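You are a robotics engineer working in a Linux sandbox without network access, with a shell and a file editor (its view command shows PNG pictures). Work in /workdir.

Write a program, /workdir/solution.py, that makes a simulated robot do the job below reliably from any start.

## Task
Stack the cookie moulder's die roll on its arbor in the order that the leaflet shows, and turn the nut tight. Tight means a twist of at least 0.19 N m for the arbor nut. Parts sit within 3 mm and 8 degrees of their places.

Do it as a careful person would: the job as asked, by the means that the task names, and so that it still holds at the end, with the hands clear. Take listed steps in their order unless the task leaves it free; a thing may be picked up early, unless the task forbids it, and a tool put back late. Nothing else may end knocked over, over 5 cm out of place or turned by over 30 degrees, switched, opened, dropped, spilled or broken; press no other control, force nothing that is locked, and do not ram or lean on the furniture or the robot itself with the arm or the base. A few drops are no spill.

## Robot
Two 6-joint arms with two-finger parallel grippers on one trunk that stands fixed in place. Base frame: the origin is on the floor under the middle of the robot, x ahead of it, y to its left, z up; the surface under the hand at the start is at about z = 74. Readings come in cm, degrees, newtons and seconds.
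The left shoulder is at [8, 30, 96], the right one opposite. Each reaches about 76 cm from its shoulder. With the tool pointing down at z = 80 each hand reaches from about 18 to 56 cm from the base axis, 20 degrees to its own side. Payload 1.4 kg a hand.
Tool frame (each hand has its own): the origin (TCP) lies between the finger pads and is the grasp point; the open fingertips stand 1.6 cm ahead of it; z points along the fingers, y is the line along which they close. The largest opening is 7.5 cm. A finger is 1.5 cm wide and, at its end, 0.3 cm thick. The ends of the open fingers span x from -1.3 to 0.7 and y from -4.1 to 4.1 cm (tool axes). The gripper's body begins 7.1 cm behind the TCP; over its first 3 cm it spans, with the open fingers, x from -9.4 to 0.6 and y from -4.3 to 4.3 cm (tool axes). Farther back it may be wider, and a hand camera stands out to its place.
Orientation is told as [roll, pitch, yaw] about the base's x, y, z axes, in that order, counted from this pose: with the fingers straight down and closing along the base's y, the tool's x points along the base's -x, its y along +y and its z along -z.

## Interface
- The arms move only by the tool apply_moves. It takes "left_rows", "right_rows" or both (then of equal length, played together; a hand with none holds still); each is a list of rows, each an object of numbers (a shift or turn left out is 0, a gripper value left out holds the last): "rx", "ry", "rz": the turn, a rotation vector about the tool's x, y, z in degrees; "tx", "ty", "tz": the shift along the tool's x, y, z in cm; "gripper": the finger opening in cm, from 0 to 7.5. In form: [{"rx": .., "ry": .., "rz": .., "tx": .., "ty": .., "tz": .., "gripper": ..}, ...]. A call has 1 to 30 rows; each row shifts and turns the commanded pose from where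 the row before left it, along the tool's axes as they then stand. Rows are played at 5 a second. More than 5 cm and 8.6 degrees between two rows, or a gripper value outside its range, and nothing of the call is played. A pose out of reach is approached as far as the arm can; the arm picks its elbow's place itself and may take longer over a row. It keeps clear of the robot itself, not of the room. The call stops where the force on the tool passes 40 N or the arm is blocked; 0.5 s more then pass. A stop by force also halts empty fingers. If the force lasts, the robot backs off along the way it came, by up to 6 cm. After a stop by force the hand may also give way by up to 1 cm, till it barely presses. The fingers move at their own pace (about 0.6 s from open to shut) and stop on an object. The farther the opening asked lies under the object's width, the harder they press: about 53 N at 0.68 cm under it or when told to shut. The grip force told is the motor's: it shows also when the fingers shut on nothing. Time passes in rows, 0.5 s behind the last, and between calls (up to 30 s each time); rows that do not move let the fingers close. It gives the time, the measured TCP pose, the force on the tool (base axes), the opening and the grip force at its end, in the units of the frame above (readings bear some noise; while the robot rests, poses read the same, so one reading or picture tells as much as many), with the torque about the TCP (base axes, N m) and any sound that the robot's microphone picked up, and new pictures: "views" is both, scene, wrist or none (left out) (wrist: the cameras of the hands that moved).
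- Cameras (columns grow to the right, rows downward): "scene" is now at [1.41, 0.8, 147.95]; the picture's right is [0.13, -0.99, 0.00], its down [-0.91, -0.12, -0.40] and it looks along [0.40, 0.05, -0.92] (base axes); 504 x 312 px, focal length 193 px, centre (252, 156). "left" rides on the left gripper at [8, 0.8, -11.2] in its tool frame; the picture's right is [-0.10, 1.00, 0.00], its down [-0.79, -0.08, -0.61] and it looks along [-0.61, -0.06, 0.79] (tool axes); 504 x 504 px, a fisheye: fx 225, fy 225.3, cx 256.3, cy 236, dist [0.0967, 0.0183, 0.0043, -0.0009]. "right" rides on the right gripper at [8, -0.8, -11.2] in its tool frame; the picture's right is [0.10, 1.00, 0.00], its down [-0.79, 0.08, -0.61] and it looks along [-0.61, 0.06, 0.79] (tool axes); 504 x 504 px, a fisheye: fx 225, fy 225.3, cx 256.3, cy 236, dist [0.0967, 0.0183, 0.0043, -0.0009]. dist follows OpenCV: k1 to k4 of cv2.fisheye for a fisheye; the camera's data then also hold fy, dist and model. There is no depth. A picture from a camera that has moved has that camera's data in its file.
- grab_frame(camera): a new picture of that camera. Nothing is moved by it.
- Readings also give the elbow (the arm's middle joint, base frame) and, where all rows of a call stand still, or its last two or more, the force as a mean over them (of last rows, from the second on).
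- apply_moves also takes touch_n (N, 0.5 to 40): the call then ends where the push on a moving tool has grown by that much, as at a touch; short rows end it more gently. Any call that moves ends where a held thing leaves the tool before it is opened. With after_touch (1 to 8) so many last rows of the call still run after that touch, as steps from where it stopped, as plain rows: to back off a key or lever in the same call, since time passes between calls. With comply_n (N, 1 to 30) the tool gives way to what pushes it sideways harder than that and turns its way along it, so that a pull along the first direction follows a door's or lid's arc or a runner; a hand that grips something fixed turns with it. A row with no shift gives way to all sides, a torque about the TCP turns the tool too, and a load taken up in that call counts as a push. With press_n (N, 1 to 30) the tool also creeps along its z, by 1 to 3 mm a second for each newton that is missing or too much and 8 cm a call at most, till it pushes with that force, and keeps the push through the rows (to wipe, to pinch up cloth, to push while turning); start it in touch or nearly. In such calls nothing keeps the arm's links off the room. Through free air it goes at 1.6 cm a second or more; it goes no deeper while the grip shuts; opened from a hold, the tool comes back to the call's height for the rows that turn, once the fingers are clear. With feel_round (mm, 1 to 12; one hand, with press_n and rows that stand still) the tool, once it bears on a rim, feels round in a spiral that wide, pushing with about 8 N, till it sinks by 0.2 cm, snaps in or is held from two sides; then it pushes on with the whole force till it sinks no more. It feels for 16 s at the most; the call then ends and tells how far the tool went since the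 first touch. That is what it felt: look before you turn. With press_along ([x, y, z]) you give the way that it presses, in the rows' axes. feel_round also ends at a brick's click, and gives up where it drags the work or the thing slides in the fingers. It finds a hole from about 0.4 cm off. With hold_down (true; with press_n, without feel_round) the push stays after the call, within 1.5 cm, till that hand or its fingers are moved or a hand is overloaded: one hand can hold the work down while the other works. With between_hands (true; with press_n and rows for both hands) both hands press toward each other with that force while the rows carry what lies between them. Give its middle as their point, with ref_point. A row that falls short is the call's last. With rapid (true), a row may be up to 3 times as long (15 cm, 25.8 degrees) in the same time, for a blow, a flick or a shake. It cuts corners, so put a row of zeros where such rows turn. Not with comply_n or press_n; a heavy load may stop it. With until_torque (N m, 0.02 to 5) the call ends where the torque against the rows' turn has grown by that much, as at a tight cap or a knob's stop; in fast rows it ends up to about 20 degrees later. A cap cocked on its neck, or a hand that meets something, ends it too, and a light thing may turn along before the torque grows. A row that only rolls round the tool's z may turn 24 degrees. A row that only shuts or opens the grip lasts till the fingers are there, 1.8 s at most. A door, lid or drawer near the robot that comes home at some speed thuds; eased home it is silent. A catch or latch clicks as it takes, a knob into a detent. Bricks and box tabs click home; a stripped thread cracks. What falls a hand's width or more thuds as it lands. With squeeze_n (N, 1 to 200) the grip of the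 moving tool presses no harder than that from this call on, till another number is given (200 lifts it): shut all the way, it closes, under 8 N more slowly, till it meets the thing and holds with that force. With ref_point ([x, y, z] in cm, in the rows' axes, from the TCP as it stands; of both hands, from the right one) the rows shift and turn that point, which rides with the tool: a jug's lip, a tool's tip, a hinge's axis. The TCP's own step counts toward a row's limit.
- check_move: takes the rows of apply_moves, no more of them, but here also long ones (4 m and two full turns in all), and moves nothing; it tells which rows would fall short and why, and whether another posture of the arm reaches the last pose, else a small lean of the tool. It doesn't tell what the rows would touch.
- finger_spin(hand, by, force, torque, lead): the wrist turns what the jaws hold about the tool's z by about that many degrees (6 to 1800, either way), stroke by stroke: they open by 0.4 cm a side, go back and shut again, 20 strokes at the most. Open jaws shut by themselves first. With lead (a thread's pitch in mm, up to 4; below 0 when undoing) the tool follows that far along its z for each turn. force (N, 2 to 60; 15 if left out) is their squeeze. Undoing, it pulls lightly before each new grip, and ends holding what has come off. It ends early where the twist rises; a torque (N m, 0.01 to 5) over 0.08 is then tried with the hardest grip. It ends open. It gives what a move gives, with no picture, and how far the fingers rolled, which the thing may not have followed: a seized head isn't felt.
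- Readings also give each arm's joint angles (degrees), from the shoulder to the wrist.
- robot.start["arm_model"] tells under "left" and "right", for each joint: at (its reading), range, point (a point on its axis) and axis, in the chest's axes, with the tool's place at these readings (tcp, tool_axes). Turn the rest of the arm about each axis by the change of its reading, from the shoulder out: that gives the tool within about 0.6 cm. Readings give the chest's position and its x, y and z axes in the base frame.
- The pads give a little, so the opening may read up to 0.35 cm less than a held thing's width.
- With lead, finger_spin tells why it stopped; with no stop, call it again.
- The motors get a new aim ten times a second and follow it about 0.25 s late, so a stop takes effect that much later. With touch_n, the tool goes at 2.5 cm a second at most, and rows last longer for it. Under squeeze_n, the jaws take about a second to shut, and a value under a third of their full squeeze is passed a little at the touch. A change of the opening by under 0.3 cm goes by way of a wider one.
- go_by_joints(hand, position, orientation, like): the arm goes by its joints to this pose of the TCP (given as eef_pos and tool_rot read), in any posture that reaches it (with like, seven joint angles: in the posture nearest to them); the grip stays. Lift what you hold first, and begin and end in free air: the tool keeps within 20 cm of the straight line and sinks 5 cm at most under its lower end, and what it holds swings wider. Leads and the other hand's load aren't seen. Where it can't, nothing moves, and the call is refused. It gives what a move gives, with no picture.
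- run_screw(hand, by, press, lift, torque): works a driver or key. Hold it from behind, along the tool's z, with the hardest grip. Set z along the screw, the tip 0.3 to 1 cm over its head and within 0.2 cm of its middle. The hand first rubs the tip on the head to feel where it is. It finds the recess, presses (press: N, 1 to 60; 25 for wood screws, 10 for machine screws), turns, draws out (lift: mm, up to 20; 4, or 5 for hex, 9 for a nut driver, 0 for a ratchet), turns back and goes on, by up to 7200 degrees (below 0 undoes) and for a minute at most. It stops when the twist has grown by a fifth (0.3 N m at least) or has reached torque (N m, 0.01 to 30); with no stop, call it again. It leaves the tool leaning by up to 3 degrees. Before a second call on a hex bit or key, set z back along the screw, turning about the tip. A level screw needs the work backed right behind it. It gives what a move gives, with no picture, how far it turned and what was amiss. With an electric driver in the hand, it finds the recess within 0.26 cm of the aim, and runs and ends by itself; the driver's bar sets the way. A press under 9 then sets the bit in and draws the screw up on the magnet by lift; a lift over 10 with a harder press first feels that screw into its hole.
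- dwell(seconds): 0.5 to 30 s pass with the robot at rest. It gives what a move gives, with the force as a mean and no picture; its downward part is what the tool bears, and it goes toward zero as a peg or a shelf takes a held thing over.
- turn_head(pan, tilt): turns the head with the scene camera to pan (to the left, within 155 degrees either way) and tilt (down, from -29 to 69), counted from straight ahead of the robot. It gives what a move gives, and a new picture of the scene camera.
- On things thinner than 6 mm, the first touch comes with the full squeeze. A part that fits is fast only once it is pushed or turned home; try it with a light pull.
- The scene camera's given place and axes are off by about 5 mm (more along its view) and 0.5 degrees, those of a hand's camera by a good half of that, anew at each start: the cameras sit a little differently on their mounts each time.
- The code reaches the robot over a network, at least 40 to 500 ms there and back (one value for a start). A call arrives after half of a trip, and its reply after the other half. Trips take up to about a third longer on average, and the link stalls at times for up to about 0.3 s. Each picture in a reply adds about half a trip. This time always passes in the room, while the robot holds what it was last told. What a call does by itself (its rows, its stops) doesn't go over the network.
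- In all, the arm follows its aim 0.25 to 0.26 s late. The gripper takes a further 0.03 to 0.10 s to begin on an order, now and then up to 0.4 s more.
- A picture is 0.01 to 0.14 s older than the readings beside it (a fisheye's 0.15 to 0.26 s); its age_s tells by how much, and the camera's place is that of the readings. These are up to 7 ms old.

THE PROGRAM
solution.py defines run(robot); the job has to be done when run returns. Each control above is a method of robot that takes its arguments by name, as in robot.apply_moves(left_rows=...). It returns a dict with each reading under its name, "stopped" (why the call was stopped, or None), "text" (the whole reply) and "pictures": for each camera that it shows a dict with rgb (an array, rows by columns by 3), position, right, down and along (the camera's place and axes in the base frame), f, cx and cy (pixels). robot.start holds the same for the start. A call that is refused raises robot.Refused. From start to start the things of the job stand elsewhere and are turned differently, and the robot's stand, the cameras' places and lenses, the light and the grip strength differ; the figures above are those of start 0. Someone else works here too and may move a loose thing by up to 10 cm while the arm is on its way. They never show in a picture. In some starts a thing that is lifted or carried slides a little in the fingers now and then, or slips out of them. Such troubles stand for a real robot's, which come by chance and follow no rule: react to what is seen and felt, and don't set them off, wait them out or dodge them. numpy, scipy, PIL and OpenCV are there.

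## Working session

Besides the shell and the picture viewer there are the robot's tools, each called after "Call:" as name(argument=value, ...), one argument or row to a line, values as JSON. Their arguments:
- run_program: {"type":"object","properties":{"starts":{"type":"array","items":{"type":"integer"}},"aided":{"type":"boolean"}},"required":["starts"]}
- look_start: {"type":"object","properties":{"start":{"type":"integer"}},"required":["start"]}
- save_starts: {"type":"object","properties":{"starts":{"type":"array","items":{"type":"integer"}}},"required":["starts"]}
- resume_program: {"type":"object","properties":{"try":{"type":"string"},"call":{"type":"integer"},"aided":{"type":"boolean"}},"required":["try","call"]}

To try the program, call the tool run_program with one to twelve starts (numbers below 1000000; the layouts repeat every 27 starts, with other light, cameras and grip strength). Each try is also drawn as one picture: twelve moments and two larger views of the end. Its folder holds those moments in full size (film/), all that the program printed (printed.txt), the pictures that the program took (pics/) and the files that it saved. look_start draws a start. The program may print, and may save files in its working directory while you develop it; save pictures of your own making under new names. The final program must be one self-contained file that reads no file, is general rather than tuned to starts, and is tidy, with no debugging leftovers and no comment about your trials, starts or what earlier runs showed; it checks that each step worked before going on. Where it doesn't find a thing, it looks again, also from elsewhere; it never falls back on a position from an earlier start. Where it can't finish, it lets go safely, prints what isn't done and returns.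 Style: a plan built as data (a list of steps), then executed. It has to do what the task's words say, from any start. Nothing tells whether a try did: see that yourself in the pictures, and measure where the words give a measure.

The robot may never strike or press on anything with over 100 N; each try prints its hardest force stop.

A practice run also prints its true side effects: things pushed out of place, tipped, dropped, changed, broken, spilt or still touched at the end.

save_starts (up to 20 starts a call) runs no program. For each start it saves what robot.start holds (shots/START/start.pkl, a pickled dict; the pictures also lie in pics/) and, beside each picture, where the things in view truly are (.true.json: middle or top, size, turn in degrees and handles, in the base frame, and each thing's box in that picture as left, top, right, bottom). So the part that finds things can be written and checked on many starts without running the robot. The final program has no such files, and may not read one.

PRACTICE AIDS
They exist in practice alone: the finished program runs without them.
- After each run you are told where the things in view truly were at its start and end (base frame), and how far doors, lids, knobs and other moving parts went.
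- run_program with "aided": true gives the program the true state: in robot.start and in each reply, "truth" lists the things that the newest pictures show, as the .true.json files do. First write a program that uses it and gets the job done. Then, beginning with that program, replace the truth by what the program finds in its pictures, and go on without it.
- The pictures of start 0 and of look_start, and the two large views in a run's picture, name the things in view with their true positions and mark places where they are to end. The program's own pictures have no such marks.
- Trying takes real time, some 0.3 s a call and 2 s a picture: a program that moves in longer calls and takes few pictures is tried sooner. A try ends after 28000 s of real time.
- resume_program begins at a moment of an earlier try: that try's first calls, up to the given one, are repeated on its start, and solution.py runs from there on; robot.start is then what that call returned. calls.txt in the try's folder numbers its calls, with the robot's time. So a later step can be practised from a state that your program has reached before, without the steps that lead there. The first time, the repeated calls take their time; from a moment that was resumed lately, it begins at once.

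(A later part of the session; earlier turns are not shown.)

View /workdir/v/a.png

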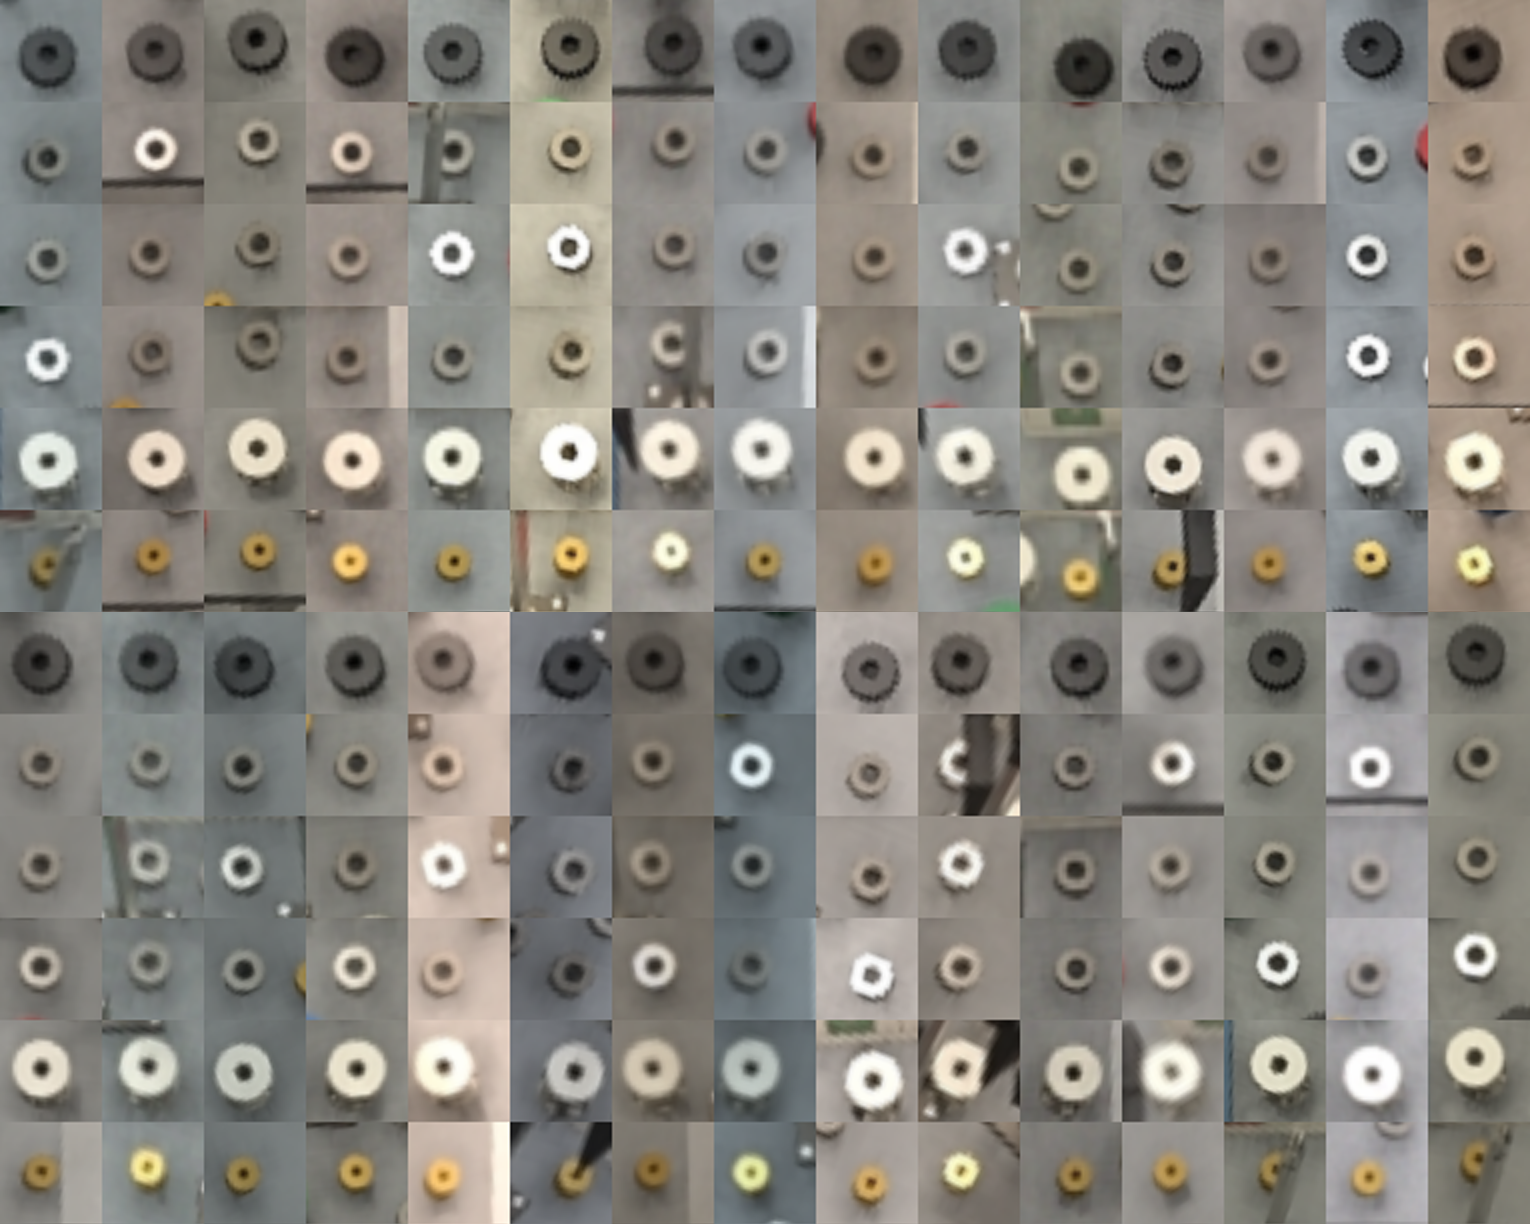

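```bash
cd /workdir; ls -la . src dev; cat src/10_geometry.py; cat src/20_pictures.py
```

```text
.:
total 44
drwxr-xr-x  9 agent agent 4096 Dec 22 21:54 .
drwxr-xr-x 22 root  root  4096 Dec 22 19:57 ..
drwxr-xr-x  2 agent agent 4096 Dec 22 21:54 dev
drwxr-xr-x  2 agent agent 4096 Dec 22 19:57 pics
drwxr-xr-x  5 agent agent 4096 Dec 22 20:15 runs
drwxr-xr-x 32 agent agent 4096 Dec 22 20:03 shots
-rw-r--r--  1 agent agent 4992 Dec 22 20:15 solution.py
drwxr-xr-x  2 agent agent 4096 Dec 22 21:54 src
drwxr-xr-x  3 agent agent 4096 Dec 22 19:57 start0
drwxr-xr-x  2 agent agent 4096 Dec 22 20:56 v

dev:
total 96
drwxr-xr-x 2 agent agent 4096 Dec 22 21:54 .
drwxr-xr-x 9 agent agent 4096 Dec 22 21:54 ..
-rw-r--r-- 1 agent agent 2102 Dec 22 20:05 base.py
-rw-r--r-- 1 agent agent 4404 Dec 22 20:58 cal0.pkl
-rw-r--r-- 1 agent agent  927 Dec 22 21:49 cal1.pkl
-rw-r--r-- 1 agent agent 4133 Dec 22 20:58 calib.py
-rw-r--r-- 1 agent agent 1906 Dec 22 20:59 calib2.py
-rw-r--r-- 1 agent agent 4100 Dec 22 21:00 calib3.py
-rw-r--r-- 1 agent agent 3512 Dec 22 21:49 calib4.py
-rw-r--r-- 1 agent agent 1676 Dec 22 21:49 calib5.py
-rw-r--r-- 1 agent agent 2046 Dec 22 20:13 cam.py
-rw-r--r-- 1 agent agent  976 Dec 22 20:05 e1.py
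-rw-r--r-- 1 agent agent 1717 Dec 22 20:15 e2.py
-rw-r--r-- 1 agent agent 1373 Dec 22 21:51 fing.py
-rw-r--r-- 1 agent agent 1827 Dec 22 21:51 hand.py
-rw-r--r-- 1 agent agent 1660 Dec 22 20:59 kin.py
-rw-r--r-- 1 agent agent 1343 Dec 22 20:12 kin0.py
-rw-r--r-- 1 agent agent 1065 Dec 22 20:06 sheet.py
-rw-r--r-- 1 agent agent 1066 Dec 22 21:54 t1.py
-rw-r--r-- 1 agent agent  736 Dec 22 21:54 t2.py
-rw-r--r-- 1 agent agent 1558 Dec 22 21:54 tv.py

src:
total 28
drwxr-xr-x 2 agent agent  4096 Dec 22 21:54 .
drwxr-xr-x 9 agent agent  4096 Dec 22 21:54 ..
-rw-r--r-- 1 agent agent  3300 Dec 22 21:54 10_geometry.py
-rw-r--r-- 1 agent agent 15243 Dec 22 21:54 20_pictures.py
"""Stack the cookie moulder's die roll on its arbor and turn the nut tight.

Lengths are in cm, angles in degrees, poses are 4 x 4 matrices in the base frame.
"""
import math
from collections import namedtuple

import cv2
import numpy as np
from scipy.ndimage import maximum_filter
from scipy.spatial.transform import Rotation

# ---------------------------------------------------------------- the kit and the plan

# `under` is the height at which the full radius begins, `bore` a radius (to the flats if hexed).
Part = namedtuple("Part", "name radius height under bore hexed")
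GEAR = Part("drive gear", 2.9, 1.6, 0.0, 0.9, True)
SPACER = Part("spacer", 2.06, 1.2, 0.0, 1.0, False)
BLUE = Part("blue die ring", 2.79, 3.0, 0.0, 0.88, True)
WHITE = Part("white die ring", 2.79, 3.0, 0.0, 0.88, True)
GREEN = Part("green die ring", 2.79, 3.0, 0.0, 0.88, True)
COLLAR = Part("end collar", 2.48, 1.4, 0.0, 0.82, False)
NUT = Part("arbor nut", 1.65, 2.0, 0.6, 0.45, False)

# The arbor, in heights over its foot. The shaft's corners point along the plate's x.
PLATE_HALF, PLATE_TOP = (3.83, 4.33), 0.62
BOLT_HALF, BOLT_TOP, BOLT_RADIUS = (3.0, 3.5), 1.1, 0.48
BOSS_RADIUS, BOSS_TOP = 1.96, 2.05
SHAFT_RADIUS, SHAFT_TOP = 0.87, 15.6
STUD_RADIUS, STUD_TOP = 0.39, 19.5
BENCH_Z = 74.0

# ---------------------------------------------------------------- poses

X, Y, Z = np.eye(3)
FINGERS_DOWN = np.diag([-1.0, 1.0, -1.0, 1.0])


def shift(offset):
    """The pose (or stack of poses) that only shifts."""
    offset = np.asarray(offset, float)
    pose = np.tile(np.eye(4), offset.shape[:-1] + (1, 1))
    pose[..., :3, 3] = offset
    return pose


def turn(vector):
    """The pose (or stack of poses) that only turns, by a rotation vector."""
    vector = np.asarray(vector, float)
    pose = np.tile(np.eye(4), vector.shape[:-1] + (1, 1))
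    matrices = Rotation.from_rotvec(vector.reshape(-1, 3), degrees=True).as_matrix()
    pose[..., :3, :3] = matrices.reshape(vector.shape[:-1] + (3, 3))
    return pose


def turn_about(point, vector):
    return shift(point) @ turn(vector) @ shift(-np.asarray(point, float))


def turn_of(pose):
    return Rotation.from_matrix(pose[:3, :3]).as_rotvec(degrees=True)


def inverse(pose):
    return np.linalg.inv(pose)


def carry(pose, points):
    """Points of a pose's own frame, told in the outer frame."""
    return np.asarray(points, float) @ np.swapaxes(pose[..., :3, :3], -1, -2) + (
        pose[..., None, :3, 3] if pose.ndim > 2 else pose[:3, 3])


def length(vector):
    return np.linalg.norm(vector, axis=-1)


def unit(vector):
    return vector / np.maximum(length(vector), 1e-9)[..., None]


def heading(vector):
    return math.degrees(math.atan2(vector[1], vector[0]))


def wrap(angle, period=360.0):
    return (angle + period / 2) % period - period / 2


def lean(pose):
    """The angle between a pose's z and the vertical."""
    return math.degrees(math.acos(np.clip(pose[2, 2], -1, 1)))


def span(reach, step):
    count = int(round(reach / step))
    return np.arange(-count, count + 1) * step


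def grid(*axes):
    return np.stack(np.meshgrid(*axes, indexing="ij"), -1).reshape(-1, len(axes))


def standing(x, y, yaw=0.0):
    """The pose of a thing that stands on the bench."""
    return shift([x, y, BENCH_Z]) @ turn(yaw * Z)


# ---------------------------------------------------------------- pictures and outlines

# Points on a thing's edges. Seen along `ahead`, the thing lies to the left; `lit` is +1 where it is
# the brighter side, -1 where it is the darker one and 0 where either may be.
Outline = namedtuple("Outline", "points ahead lit weight")
Fit = namedtuple("Fit", "pose found")


def joined(outlines):
    return Outline(*(np.concatenate(field) for field in zip(*outlines)))


def only(outline, keep):
    return Outline(*(field[keep] for field in outline))


def polyline(corners, per_side, lit=0, weight=1.0):
    corners = np.asarray(corners, float)
    sides = np.diff(corners, axis=0)
    along = (np.arange(per_side) + 0.5) / per_side
    points = (corners[:-1, None] + along[:, None] * sides[:, None]).reshape(-1, 3)
    count = len(points)
    return Outline(points, np.repeat(unit(sides), per_side, 0), np.full(count, lit), np.full(count, weight))


def corners_round(radii, angles, z):
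    angles = np.radians(angles)
    return np.stack([radii * np.cos(angles), radii * np.sin(angles), np.full(len(angles), z)], -1)


def circle(radius, z, count, lit=0, weight=1.0, centre=(0, 0, 0)):
    corners = corners_round(radius / math.cos(math.pi / count), np.linspace(0, 360, count + 1), z)
    return polyline(corners + centre, 1, lit, weight)


def flanks(radius, low, high, eye, count, weight=1.0):
    """The two sides of an upright cylinder, as the eye sees them."""
    out = math.degrees(math.acos(min(radius / max(length(eye[:2]), 1e-6), 1.0)))
    sides = []
    for angle, heights in ((heading(eye) + out, (low, high)), (heading(eye) - out, (high, low))):
        sides.append(polyline([corners_round(radius, [angle], z)[0] for z in heights], count, 0, weight))
    return joined(sides)


def facing(outline, eye):
    """The stretch of a level outline that lies on the eye's side."""
    return only(outline, np.sum(np.cross(outline.ahead, Z) * (eye - outline.points), -1) > 0)


def unhidden(outline, eye, cylinders):
    """What the upright cylinders (radius, low, high) on the z axis leave to be seen."""
    sight = eye - outline.points
    keep = np.ones(len(sight), bool)
    for radius, low, high in cylinders:
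        enter, leave = ((z - outline.points[:, 2]) / sight[:, 2] for z in (low, high))
        nearest = -np.sum(outline.points[:, :2] * sight[:, :2], -1) / np.sum(sight[:, :2] ** 2, -1)
        nearest = np.clip(nearest, np.maximum(enter, 0), np.maximum(leave, 0))
        distance = length((outline.points + nearest[:, None] * sight)[:, :2])
        keep &= (leave < 0.005) | (distance > radius + 0.12)
    return only(outline, keep)


def part_outline(part, eye, turned=True):
    """A part's edges; with `turned` false, only what doesn't depend on how it is turned."""
    dark = 0 if part is SPACER else -1
    if part.hexed and turned:
        corners = corners_round(part.bore / math.cos(math.pi / 6), np.arange(30, 391, 60), part.height)
        bore = polyline(corners, 4, dark)
    else:
        bore = circle(part.bore * (1.05 if part.hexed else 1), part.height, 20, dark)
    if part is GEAR and turned:
        angles = (np.arange(25)[:, None] * 15 + [-4.2, -2.2, 2.2, 4.2]).ravel()[:97]
        teeth = polyline(corners_round(np.resize([2.56, 2.9, 2.9, 2.56], 97), angles, part.height), 1, 0, 0.6)
        return joined([bore, teeth])
    radius = 2.75 if part is GEAR else part.radius
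    return joined([bore, circle(radius, part.height, 48),
                   facing(circle(radius, part.under, 28, 0, 0.4), eye),
                   flanks(part.radius, part.under, part.height, eye, 3, 0.5)])


def stack_cylinders(stack):
    """The arbor and the parts on it as (radius, low, high)."""
    cylinders = [(BOSS_RADIUS, PLATE_TOP, BOSS_TOP), (SHAFT_RADIUS, BOSS_TOP, STUD_TOP - 2)]
    for count, part in enumerate(stack):
        cylinders.append((part.radius, seat(stack[:count]), seat(stack[:count + 1])))
    return cylinders


def seat(stack):
    """The height over the arbor's foot at which the next part comes to sit."""
    return BOSS_TOP + sum(part.height for part in stack)


def foot_outline(eye, stack):
    corners = np.array([(1, 1), (-1, 1), (-1, -1), (1, -1), (1, 1)])
    pieces = [polyline(np.c_[corners * PLATE_HALF, np.full(5, PLATE_TOP)], 10, 0, 0.4)]
    pieces += [circle(BOLT_RADIUS, BOLT_TOP, 10, 1, 1.0, (x, y, 0)) for x, y in corners[:4] * BOLT_HALF]
    if not stack:
        pieces.append(circle(BOSS_RADIUS, BOSS_TOP, 20, 1, 0.6))
    return unhidden(joined(pieces), eye, stack_cylinders(stack))


def top_outline(eye, stack):
    pieces = [circle(STUD_RADIUS, STUD_TOP, 14, 1, 1.5), flanks(STUD_RADIUS, STUD_TOP - 1.8, STUD_TOP, eye, 4, 0.4)]
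    for count, part in enumerate(stack):
        if part not in (GEAR, SPACER, NUT) and count >= len(stack) - 2:
            rim = circle(part.radius, seat(stack[:count + 1]), 40, 0, 0.8)
            pieces.append(unhidden(rim, eye, stack_cylinders(stack) + [(STUD_RADIUS, SHAFT_TOP, STUD_TOP)]))
    return joined(pieces)


def finger_outline(opening):
    """The two fingers' edges in the tool frame, as the hand's camera sees them."""
    edge = np.array([(0.6, 1.65, -3.3), (0.6, 0.75, -1), (0.6, 0.5, 0), (0.6, 0.35, 1.2), (0.6, 0.15, 1.45),
                     (-0.1, 0, 1.5), (-0.8, 0, 1), (-1.55, 0, 0), (-3.1, 0, -2)]) + opening / 2 * Y
    return joined([polyline(edge, 4, -1), polyline((edge * [1, -1, 1])[::-1], 4, -1)])


class Picture:
    """A camera's picture and the means to lay outlines over it."""

    def __init__(self, shot, pose=None):
        if pose is None:
            pose = shift(shot["position"])
            axes = np.array([shot["right"], shot["down"], shot["along"]]).T
            pose[:3, :3] = Rotation.from_matrix(axes).as_matrix()
        self.pose = pose
        self.focal = np.array([shot["f"], shot.get("fy", shot["f"])])
        self.centre = np.array([shot["cx"], shot["cy"]], float)
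        self.bend = shot["dist"] if shot.get("model") == "fisheye" else None
        self.rgb = cv2.GaussianBlur(np.asarray(shot["rgb"], np.float32), (0, 0), 0.5)
        self.clear = np.zeros(self.rgb.shape[:2], np.uint8)
        self.clear[2:-2, 2:-2] = 1
        if self.bend is not None:
            rows, columns = np.indices(self.clear.shape)
            self.clear[np.hypot(columns - self.centre[0], rows - self.centre[1]) > 1.2 * self.focal[0]] = 0
        self.slopes = {}

    def eye(self, pose):
        """Where the camera is in a thing's own frame."""
        return (inverse(pose) @ self.pose)[:3, 3]

    def pixels(self, points):
        seen = (np.asarray(points, float) - self.pose[:3, 3]) @ self.pose[:3, :3]
        if self.bend is None:
            return seen[..., :2] / np.maximum(seen[..., 2:], 1e-3) * self.focal + self.centre
        off_axis = np.maximum(np.hypot(seen[..., 0], seen[..., 1]), 1e-9)
        angle = np.arctan2(off_axis, seen[..., 2])
        bent = angle * np.polyval([*self.bend[::-1], 1.0], angle ** 2)
        return seen[..., :2] * (bent / off_axis)[..., None] * self.focal + self.centre

    def hide(self, points):
        """Leave out what lies behind the hull of these points."""
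        hull = cv2.convexHull(np.round(self.pixels(points)).astype(np.int32))
        cv2.fillConvexPoly(self.clear, hull, 0)
        cv2.polylines(self.clear, [hull], True, 0, 3)

    def cells(self, pixels):
        """Row and column of the nearest pixel."""
        return (np.clip(pixels[..., 1] + 0.5, 0, self.clear.shape[0] - 1).astype(int),
                np.clip(pixels[..., 0] + 0.5, 0, self.clear.shape[1] - 1).astype(int))

    def sees(self, points):
        return self.clear[self.cells(self.pixels(points))] > 0

    def sample(self, pixels):
        table = np.atleast_2d(pixels[..., 0]).astype(np.float32), np.atleast_2d(pixels[..., 1]).astype(np.float32)
        found = cv2.remap(self.rgb, *table, cv2.INTER_LINEAR, borderMode=cv2.BORDER_REPLICATE)
        return found.reshape(pixels.shape[:-1] + (3,))

    def colours(self, points):
        return self.sample(self.pixels(points))

    def trace(self, outline, poses):
        """An outline's pixels, and the direction into the thing at each."""
        pixels = self.pixels(carry(poses, outline.points))
        ahead = unit(self.pixels(carry(poses, outline.points + 0.01 * outline.ahead)) - pixels)
        return pixels, ahead[..., ::-1] * [1, -1]

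    def scores(self, outline, poses, blur):
        """For each pose, how well the outline runs along edges of the picture (at most 1)."""
        if blur not in self.slopes:
            smooth = np.log(cv2.GaussianBlur(self.rgb, (0, 0), blur) + 25)
            scale = (blur + 0.7) / 8 * self.clear[..., None]
            self.slopes[blur] = [cv2.Sobel(smooth, -1, *order) * scale for order in ((1, 0), (0, 1))]
        results = []
        for first in range(0, len(poses), 2000):
            pixels, inward = self.trace(outline, poses[first:first + 2000])
            right, down = (slope[self.cells(pixels)] for slope in self.slopes[blur])
            across = right * inward[..., :1] + down * inward[..., 1:]
            along = right * inward[..., 1:] - down * inward[..., :1]
            rise = np.where(outline.lit == 0, length(across), outline.lit * across.sum(-1) / math.sqrt(3))
            results.append((np.tanh(rise / 0.2) - 0.7 * np.tanh(length(along) / 0.2)) @ outline.weight)
        return np.concatenate(results) / outline.weight.sum()

    def best(self, outline, poses, blur):
        return poses[np.argmax(self.scores(outline, poses, blur))]

    def edges(self, pixels, inward, lit, reach):
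        """How far inward of each pixel the nearest good edge lies, and its contrast."""
        steps = span(reach + 1.5, 0.25)
        profile = self.sample(pixels[:, None] + steps[:, None] * inward[:, None])
        change, steps = profile[:, 6:] - profile[:, :-6], steps[3:-3]
        rise = np.where(lit[:, None] == 0, length(change), lit[:, None] * change.sum(-1) / math.sqrt(3))
        crest = (rise >= maximum_filter(rise, (1, 5))) & (np.abs(steps) <= reach) & (rise > 0)
        merit = crest * np.sqrt(np.abs(rise)) * np.exp(-0.5 * (steps / reach) ** 2)
        rows, peak = np.arange(len(rise)), np.argmax(merit, 1)
        height = np.where(crest[rows, peak], rise[rows, peak], 0)
        mass = np.maximum(rise - 0.6 * height[:, None], 0) * (np.abs(steps - steps[peak, None]) <= 1)
        offset = mass @ steps / np.maximum(mass.sum(1), 1e-6)
        return offset, height / (profile[rows, peak + 3].mean(-1) + 25)

    def fit(self, outline_at, start, doubt, expected=None, reaches=(3, 2.5, 2, 1.5, 1.5, 1.2)):
        """Lay an outline onto the picture's edges.

        `doubt` tells how far the pose may turn about, and shift along, the axes of `expected`.
        """
        pose, expected = start, start if expected is None else expected
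        nudges = np.array([turn(0.01 * axis) for axis in (X, Y, Z)] + [shift(0.01 * axis) for axis in (X, Y, Z)])
        stiffness = np.diag(1 / np.square(doubt, dtype=float))
        found = 0.0
        for reach in reaches:
            whole = outline_at(self.eye(pose))
            outline = only(whole, self.sees(carry(pose, whole.points)))
            if len(outline.points) < 0.35 * len(whole.points):
                return Fit(pose, 0.0)
            pixels, inward = self.trace(outline, pose)
            offset, contrast = self.edges(pixels, inward, outline.lit, reach)
            moves = self.pixels(carry(pose @ nudges, outline.points)) - pixels
            slope = np.sum(moves * inward, -1).T / 0.01
            trust = outline.weight * np.clip(contrast / 0.15, 0, 1) ** 2 / 0.5 ** 2
            away = inverse(expected) @ pose
            away, step = np.r_[turn_of(away), away[:3, 3]], np.zeros(6)
            for _ in range(5):
                weight = trust / (1 + ((offset - slope @ step) / (0.3 * reach)) ** 2)
                step = np.linalg.solve(slope.T * weight @ slope + stiffness,
                                       slope.T * weight @ offset - stiffness @ away)
            pose = pose @ shift(step[3:]) @ turn(step[:3])
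            found = np.average((np.abs(offset - slope @ step) < 0.8) & (contrast > 0.05), weights=outline.weight)
        return Fit(pose, found)


def fit_arbor(picture, expected, stack, rough):
    """The arbor's pose in a hand camera's picture; `rough` widens the search for a first look."""
    eye, foot = picture.pose[:3, 3], expected[:3, 3]
    sight = unit(foot - eye)
    across = unit(np.cross(sight, Z))
    axes = np.array([across, np.cross(sight, across), sight])
    swing, roll, stretch = (11, 9, 0.08) if rough else (3.5, 2.5, 0.03)
    turns = turn_about(eye, grid(span(swing, 0.5), span(swing, 0.5), span(roll, 3 if rough else 2.5)) @ axes)
    poses = np.concatenate([turns @ shift(k * (foot - eye)) @ expected for k in span(stretch, stretch)])
    start = picture.best(foot_outline(picture.eye(expected), stack), poses, 1.6)
    doubt = (4, 4, 6, 2, 2, 2) if rough else (0.8, 0.8, 2, 1, 1, 1)
    start = picture.fit(lambda at: foot_outline(at, stack), start, doubt, expected).pose
    leans = start @ turn(grid(span(4 if rough else 2, 0.2), span(4 if rough else 2, 0.2), [0]))
    start = picture.best(top_outline(picture.eye(start), stack), leans, 1.2)
    pose = picture.fit(lambda at: joined([foot_outline(at, stack), top_outline(at, stack)]), start, doubt, expected).pose
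    return Fit(pose, min(picture.fit(lambda at: piece(at, stack), pose, np.full(6, 1e-3), reaches=(1.2,)).found
                         for piece in (foot_outline, top_outline)))


def fit_part(picture, part, expected, offsets, doubt):
    """A part's pose in a hand camera's picture, sought at these offsets from the expected one."""
    plain = part_outline(part, picture.eye(expected), turned=False)
    start = picture.best(plain, expected @ offsets, 1.6)
    fit = picture.fit(lambda eye: part_outline(part, eye, turned=False), start, doubt, expected)
    if not part.hexed:
        return fit
    spins = turn(span(30, 1)[:, None] * Z)
    shifts = shift(grid(span(0.1, 0.05), span(0.1, 0.05), [0]))
    spin, nudge = divmod(np.argmax(picture.scores(part_outline(part, picture.eye(fit.pose)),
                                                  (fit.pose @ shifts @ spins[:, None]).reshape(-1, 4, 4), 0.7)),
                         len(shifts))
    return picture.fit(lambda eye: part_outline(part, eye), fit.pose @ shifts[nudge] @ spins[spin],
                       (*doubt[:2], 10, *doubt[3:]), expected @ spins[spin], (1.5, 1.5, 1.2, 1.2))


def fit_fingers(picture, tool, opening):
    """Where the tool truly is before its own camera."""
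    outline = finger_outline(opening)
    start = picture.best(outline, tool @ shift(grid(span(0.7, 0.1), span(0.7, 0.1), span(0.6, 0.2))), 1.2)
    return picture.fit(lambda eye: outline, start, (0.3, 0.3, 0.3, 0.3, 0.3, 0.3), tool)


def hide_hand(picture, tool, opening):
    finger = np.array([(0.6, 0.4, 1.5), (-0.8, 0, 1.1), (-0.1, 0, 1.55), (-6, 0, -6), (0.6, 2.6, -5.5), (0.6, 0, -7)])
    for side in (1, -1):
        picture.hide(carry(tool, (finger + opening / 2 * Y) * [1, side, 1]))
    picture.hide(carry(tool, grid([-9, 0.6], [-5, 0, 5], [-6.6, -16])))
```

```bash
cd /workdir; cat dev/tv.py dev/kin.py dev/base.py dev/hand.py dev/t1.py dev/t2.py; cat runs/005_start0/calls.txt | head -80
```

```text
import sys; sys.path.insert(0,'dev')
import glob,pickle,time,json
from PIL import Image
exec(''.join(open(f).read() for f in sorted(glob.glob('src/[12]*.py'))))
np.set_printoptions(suppress=True,linewidth=170,precision=2)
def rd(r,h):
    T=shift(r[h+'_eef_pos']); T[:3,:3]=Rotation.from_euler('xyz',r[h+'_tool_rot'],degrees=True).as_matrix(); return T@FINGERS_DOWN
def draw(pic,items,centre=None,half=60,s=3):
    im=cv2.resize(np.clip(pic.rgb,0,255).astype(np.uint8),None,fx=s,fy=s,interpolation=cv2.INTER_CUBIC)
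    for o,T in items:
        P=carry(T,o.points)
        for u,k in zip(pic.pixels(P),pic.sees(P)): cv2.circle(im,tuple(np.round(u*s+(s-1)/2).astype(int)),1,(255,0,255) if k else (0,255,255),-1)
    if centre is not None:
        u=np.clip(np.round(pic.pixels(centre)*s).astype(int),0,504*s); h=half*s; im=np.pad(im,((h,h),(h,h),(0,0)))[u[1]:u[1]+2*h,u[0]:u[0]+2*h]
    return np.ascontiguousarray(im[::-1,::-1]) if pic.bend is not None else im
def tile(ts,cols,out='v/a.png'):
    ts=list(ts)
    while len(ts)%cols: ts.append(ts[0]*0)
    Image.fromarray(np.vstack([np.hstack(ts[j:j+cols]) for j in range(0,len(ts),cols)])).save(out)
def label(im,t):
    cv2.putText(im,t,(3,14),0,.45,(0,0,0),3); cv2.putText(im,t,(3,14),0,.45,(255,255,0),1); return im
PARTS={p.name:p for p in (GEAR,SPACER,BLUE,WHITE,GREEN,COLLAR,NUT)}
def truth(i):
    T={}
    for c in ['scene','left','right']:
        for t in json.load(open(f'shots/{i}/pics/000_{c}.true.json'))['things']:
            T[(t['name'],tuple(t['centre']))]=t
    return list(T.values())
import numpy as np, math
from scipy.spatial.transform import Rotation as Rot
R0 = np.diag([-1., 1., -1.])
SIDE={'left':1,'right':-1}
LIM=np.array([[-148,173],[-88,118],[2,175],[-88,88],[2,178],[-118,118]],float)
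def ik(h,p,R):
    s=SIDE[h]
    W=np.asarray(p,float)+R@np.array([-4.4,0,-16.63])-np.array([6,30*s,96])
    a=math.atan2(W[1],W[0]); c,sn=math.cos(a),math.sin(a)
    B=np.array([[c,sn,0],[-sn,c,0],[0,0,1]])
    W=B@W; Q=B@R; z=Q[:,2]
    pitch=math.atan2(-z[0],-z[2]); roll=math.asin(np.clip(z[1],-1,1))
    d=np.array([-math.sin(pitch),-math.cos(pitch)])
    u,w=np.array([W[0]-2,W[2]])-7.4*d
    L1,L2=26.4,math.hypot(24.5,6); r=math.hypot(u,w)
    k=(r*r-L1*L1-L2*L2)/(2*L1*L2)
    if abs(k)>1: return None
    e=math.acos(k)
    q2=math.atan2(u,w)-math.atan2(L2*math.sin(e),L1+L2*math.cos(e))
    q3=e+math.atan2(6,24.5)
    q4=pitch+math.pi-q2-q3
    x0=np.array([-math.cos(pitch),0,math.sin(pitch)])
    y0=np.cross(z,x0)
    q6=math.atan2(Q[:,0]@y0,Q[:,0]@x0)
    return np.degrees([-s*a,q2,q3,q4,math.pi/2+s*roll,-s*q6])
def margin(h,p,R):
    q=ik(h,p,R)
    if q is None: return -99
    return min((q-LIM[:,0]).min(),(LIM[:,1]-q).min(), q[2]-13.8-8)
def _r(ax,a): 
    c,s=math.cos(a),math.sin(a)
    return np.array({'x':[[1,0,0],[0,c,-s],[0,s,c]],'y':[[c,0,s],[0,1,0],[-s,0,c]],'z':[[c,-s,0],[s,c,0],[0,0,1]]}[ax])
def fk(h,q):
    s=SIDE[h]; q=np.radians(q)
    B=_r('z',-s*q[0]); p=np.array([6,30*s,96])+B@[2,0,0]
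    p=p+B@_r('y',q[1])@[0,0,26.4]
    p=p+B@_r('y',q[1]+q[2])@[-6,0,24.5]
    A=B@_r('y',q[1]+q[2]+q[3]-math.pi)
    p=p+A@[0,0,-7.4]
    R=A@_r('x',s*(q[4]-math.pi/2))@R0@_r('z',-s*q[5])
    return p+R@[4.4,0,16.63],R
import math, time, pickle
import numpy as np
import cv2
from scipy.spatial.transform import Rotation as Rot
R0 = np.diag([-1., 1., -1.])
def rpy2R(rpy): return Rot.from_euler('xyz', rpy, degrees=True).as_matrix() @ R0
def R2rpy(R): return Rot.from_matrix(R @ R0).as_euler('xyz', degrees=True)
LOG=[]
class Bot:
    def __init__(s, robot):
        s.r = robot; s.last = robot.start
        s.cmd = {h: s.pose(h) for h in ('left', 'right')}
    def pose(s, h):
        return np.array(s.last[h+'_eef_pos'], float), rpy2R(s.last[h+'_tool_rot'])
    def note(s, tag, rep):
        if 'left_eef_pos' in rep: s.last = rep
        LOG.append((tag, rep, {h:(p.copy(),R.copy()) for h,(p,R) in s.cmd.items()}))
        return rep
    def rows(s, h, p, R, step=3.0, turn=7.0):
        p0, Ra = s.cmd[h]
        rv = Rot.from_matrix(Ra.T @ R).as_rotvec(degrees=True)
        d = np.asarray(p, float) - p0
        n = max(1, math.ceil(np.linalg.norm(d)/step), math.ceil(np.linalg.norm(rv)/turn))
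        dR = Rot.from_rotvec(rv/n, degrees=True).as_matrix()
        out = []; Rk = Ra
        for i in range(n):
            t = Rk.T @ d / n
            out.append(dict(tx=float(t[0]), ty=float(t[1]), tz=float(t[2]), rx=float(rv[0]/n), ry=float(rv[1]/n), rz=float(rv[2]/n)))
            Rk = Rk @ dR
        return out
    def go(s, h, p, R, step=3.0, turn=7.0, grip=None, tag='go', **kw):
        rows = s.rows(h, p, R, step, turn)
        if grip is not None: rows[0]['gripper'] = grip
        while rows:
            rep = s.r.apply_moves(**{h+'_rows': rows[:30]}, **kw); rows = rows[30:]
        s.cmd[h] = (np.asarray(p, float), R)
        s.note(tag, rep)
        q, Q = s.pose(h)
        print(tag, h, 'cmd', np.round(p,2), np.round(R2rpy(R),1), 'err', np.round(q-p,2), np.round(Rot.from_matrix(Q@R.T).as_rotvec(degrees=True),1), 'F', rep[h+'_contact_force'], 'J', rep[h+'_joint angles'], 't', rep['t'], rep['stopped'])
        return rep
    def grab(s, cam, tag='pic'):
        rep = s.r.grab_frame(camera=cam)
        return s.note(tag, rep)
def save(name='log.pkl'):
    pickle.dump(LOG, open(name, 'wb'))
import sys; sys.path.insert(0,'dev')
from calib import *
L=pickle.load(open('runs/005_start0/log.pkl','rb'))
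S=[]
for tag,r,c in L:
    if 'right_eef_pos' in r: last=r
    if 'scene' in r['pictures'] and tag=='pic': S.append((Cam(r['pictures']['scene']),last))
delta=np.array([1.98,-0.74,-0.55,-0.86,3.08,-2.94])
def spheres(w):
    out=[]
    for s in(-1,1):
        for x,y,z,r in [(-.3,.15,1.2,.45),(-.3,.2,.3,.75),(-.8,.5,-1.2,1.1),(-1.2,.9,-3,1.5),(-1,1.3,-5.3,1.8),(-3.5,1.3,-5.3,1.8),(-6,1.2,-6.2,1.5)]:
            out.append((x,s*(w/2+y),z,r))
    for y in(-3.2,0,3.2):
        for x in(-1,-4.4,-7.6): out.append((x,y,-8.7,1.9))
    out+=[(-4.4,0,-12,3.1),(-4.4,0,-16,3.3),(8.9,-.8,-12.2,2.0),(5.5,-.6,-12.6,.9),(2.5,-.3,-13,.9)]
    return np.array(out)
tiles=[]
for cam,r in S:
    q=np.delete(r['right_joint angles'],2)+delta; p,R=fk('right',q); sp=spheres(7.5); P=p+sp[:,:3]@R.T
    im=cv2.resize(cam.rgb,None,fx=5,fy=5,interpolation=cv2.INTER_CUBIC); im=(255*(im/255.)**.6).astype(np.uint8)
    for u,X,s in zip(cam.px(P),P,sp): cv2.circle(im,tuple((u*5).astype(int)),int(5*cam.f[0]*s[3]/((X-cam.p)@cam.R[:,2])),(255,0,0),1)
    u=(cam.px(p+R@[-2,0,-11])*5).astype(int); tiles.append(im[u[1]-260:u[1]+260,u[0]-350:u[0]+350])
Image.fromarray(np.vstack([np.hstack(tiles[:2]),np.hstack(tiles[2:])])).save('v/a.png')
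# finger corners as the hand's camera sees them, in the tool frame
for h in['left','right']:
  T=[]
  for i in range(29):
    s=pickle.load(open(f'shots/{i}/start.pkl','rb')); c=Cam(s['pictures'][h]); p=np.array(s[h+'_eef_pos']); R=rpy2R(s[h+'_tool_rot'])
    T.append(np.r_[R.T@(c.p-p),(R.T@c.R).ravel()])
  print(h,np.mean(T,0).round(4),np.std(T,0)[:3].round(3)); c.p=np.mean(T,0)[:3]; c.R=np.mean(T,0)[3:].reshape(3,3)
  print([c.px([x,s*3.85,1.6]).round(1) for s in(-1,1) for x in(-1.3,-.3,.7)])
exec(open('dev/tv.py').read())
for h in['left','right']:
    o=[]
    for i in range(29):
        s=pickle.load(open(f'shots/{i}/start.pkl','rb')); p=Picture(s['pictures'][h]); T=rd(s,h); f=fit_fingers(p,T,7.5); E=inverse(T)@f.pose; o.append(np.r_[turn_of(E),E[:3,3],f.found])
    o=np.array(o); print(h,o.mean(0),o.std(0),o[:,6].min(),o[0])
L=pickle.load(open('runs/005_start0/log.pkl','rb')); S=[]
for tag,r,c in L:
    if 'right_eef_pos' in r: last=r
    if 'right' in r['pictures']: S.append((r['pictures']['right'],rd(last,'right')))
tiles=[]
for shot,T in S[:8]:
    p=Picture(shot); t0=time.time(); ff=fit_fingers(p,T,7.5); hide_hand(p,ff.pose,7.5); A=standing(47,-14)
    f=fit_arbor(p,A,[],True); E=inverse(T)@A@inverse(f.pose)@T
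    print(turn_of(E),(A@inverse(f.pose)@T)[:3,3]-T[:3,3],'%.2f'%f.found,'fing',(inverse(T)@ff.pose)[:3,3],'%.2f'%ff.found,'%.1fs'%(time.time()-t0))
    eye=p.eye(f.pose); tiles.append(draw(p,[(foot_outline(eye,[]),f.pose),(top_outline(eye,[]),f.pose),(finger_outline(7.5),ff.pose)],carry(f.pose,[0,0,14]),100,2))
tile(tiles,4)
exec(open('dev/tv.py').read())
order=['drive gear','spacer','white die ring','arbor nut','end collar','green die ring','blue die ring']
cols=[];feat={}
for i in list(range(29))+[54]:
    s=pickle.load(open(f'shots/{i}/start.pkl','rb')); p=Picture(s['pictures']['scene']); col=[]
    for t in sorted([t for t in truth(i) if t['name'] in PARTS],key=lambda t:order.index(t['name'])):
        g=grid(-span(5,.2),-span(5,.2),[0]).reshape(51,51,3)+[*t['centre'][:2],t['foot_top_z'][1]]
        col.append(np.clip(p.colours(g),0,255).astype(np.uint8))
    cols.append(np.vstack(col))
im=np.hstack(cols); Image.fromarray(np.vstack([cv2.resize(im[:,k:k+765],None,fx=2,fy=2,interpolation=cv2.INTER_CUBIC)[:612] for k in(0,765)])).save('v/a.png')
1 1.5 s apply_moves
2 3.6 s apply_moves
3 3.8 s grab_frame
4 4.9 s apply_moves
5 5.1 s grab_frame
6 6.6 s apply_moves
7 6.8 s grab_frame
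8 9.1 s apply_moves
9 9.3 s grab_frame
10 12.8 s apply_moves
11 13.0 s grab_frame
12 15.2 s apply_moves
13 15.5 s grab_frame
14 16.9 s apply_moves
15 17.1 s grab_frame
16 18.6 s apply_moves
17 18.8 s grab_frame
18 20.5 s apply_moves
19 22.2 s apply_moves
20 23.8 s apply_moves
21 24.0 s grab_frame
22 25.2 s apply_moves
23 25.5 s grab_frame
24 27.5 s apply_moves
25 29.7 s apply_moves
26 31.2 s apply_moves
27 31.4 s grab_frame
28 32.7 s apply_moves
29 32.9 s grab_frame
30 35.0 s apply_moves
31 36.5 s apply_moves
32 38.0 s apply_moves
33 38.3 s grab_frame
34 39.5 s apply_moves
35 39.8 s grab_frame
36 41.8 s apply_moves
37 43.4 s apply_moves
38 44.9 s apply_moves
39 45.1 s grab_frame
40 46.4 s apply_moves
41 46.6 s grab_frame
42 48.7 s apply_moves
43 50.4 s apply_moves
44 51.9 s apply_moves
45 52.1 s grab_frame
46 53.4 s apply_moves
47 53.6 s grab_frame
48 55.7 s apply_moves
49 58.2 s apply_moves
50 58.5 s grab_frame
51 59.5 s apply_moves
52 60.8 s apply_moves
53 62.0 s apply_moves
54 62.9 s apply_moves
55 63.9 s apply_moves
56 64.8 s apply_moves
57 65.7 s apply_moves
58 66.7 s apply_moves
59 67.6 s apply_moves
60 68.5 s apply_moves
61 69.5 s apply_moves
62 70.4 s apply_moves
63 71.3 s apply_moves
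64 72.3 s apply_moves
65 73.2 s apply_moves
66 74.1 s apply_moves
67 75.1 s apply_moves
68 76.0 s apply_moves
69 77.0 s apply_moves
70 77.9 s apply_moves
71 78.8 s apply_moves
72 79.8 s apply_moves
73 80.7 s apply_moves
74 81.6 s apply_moves
75 82.6 s apply_moves
76 83.5 s apply_moves
77 84.4 s apply_moves
78 85.4 s apply_moves
79 86.3 s apply_moves
80 87.2 s apply_moves
```

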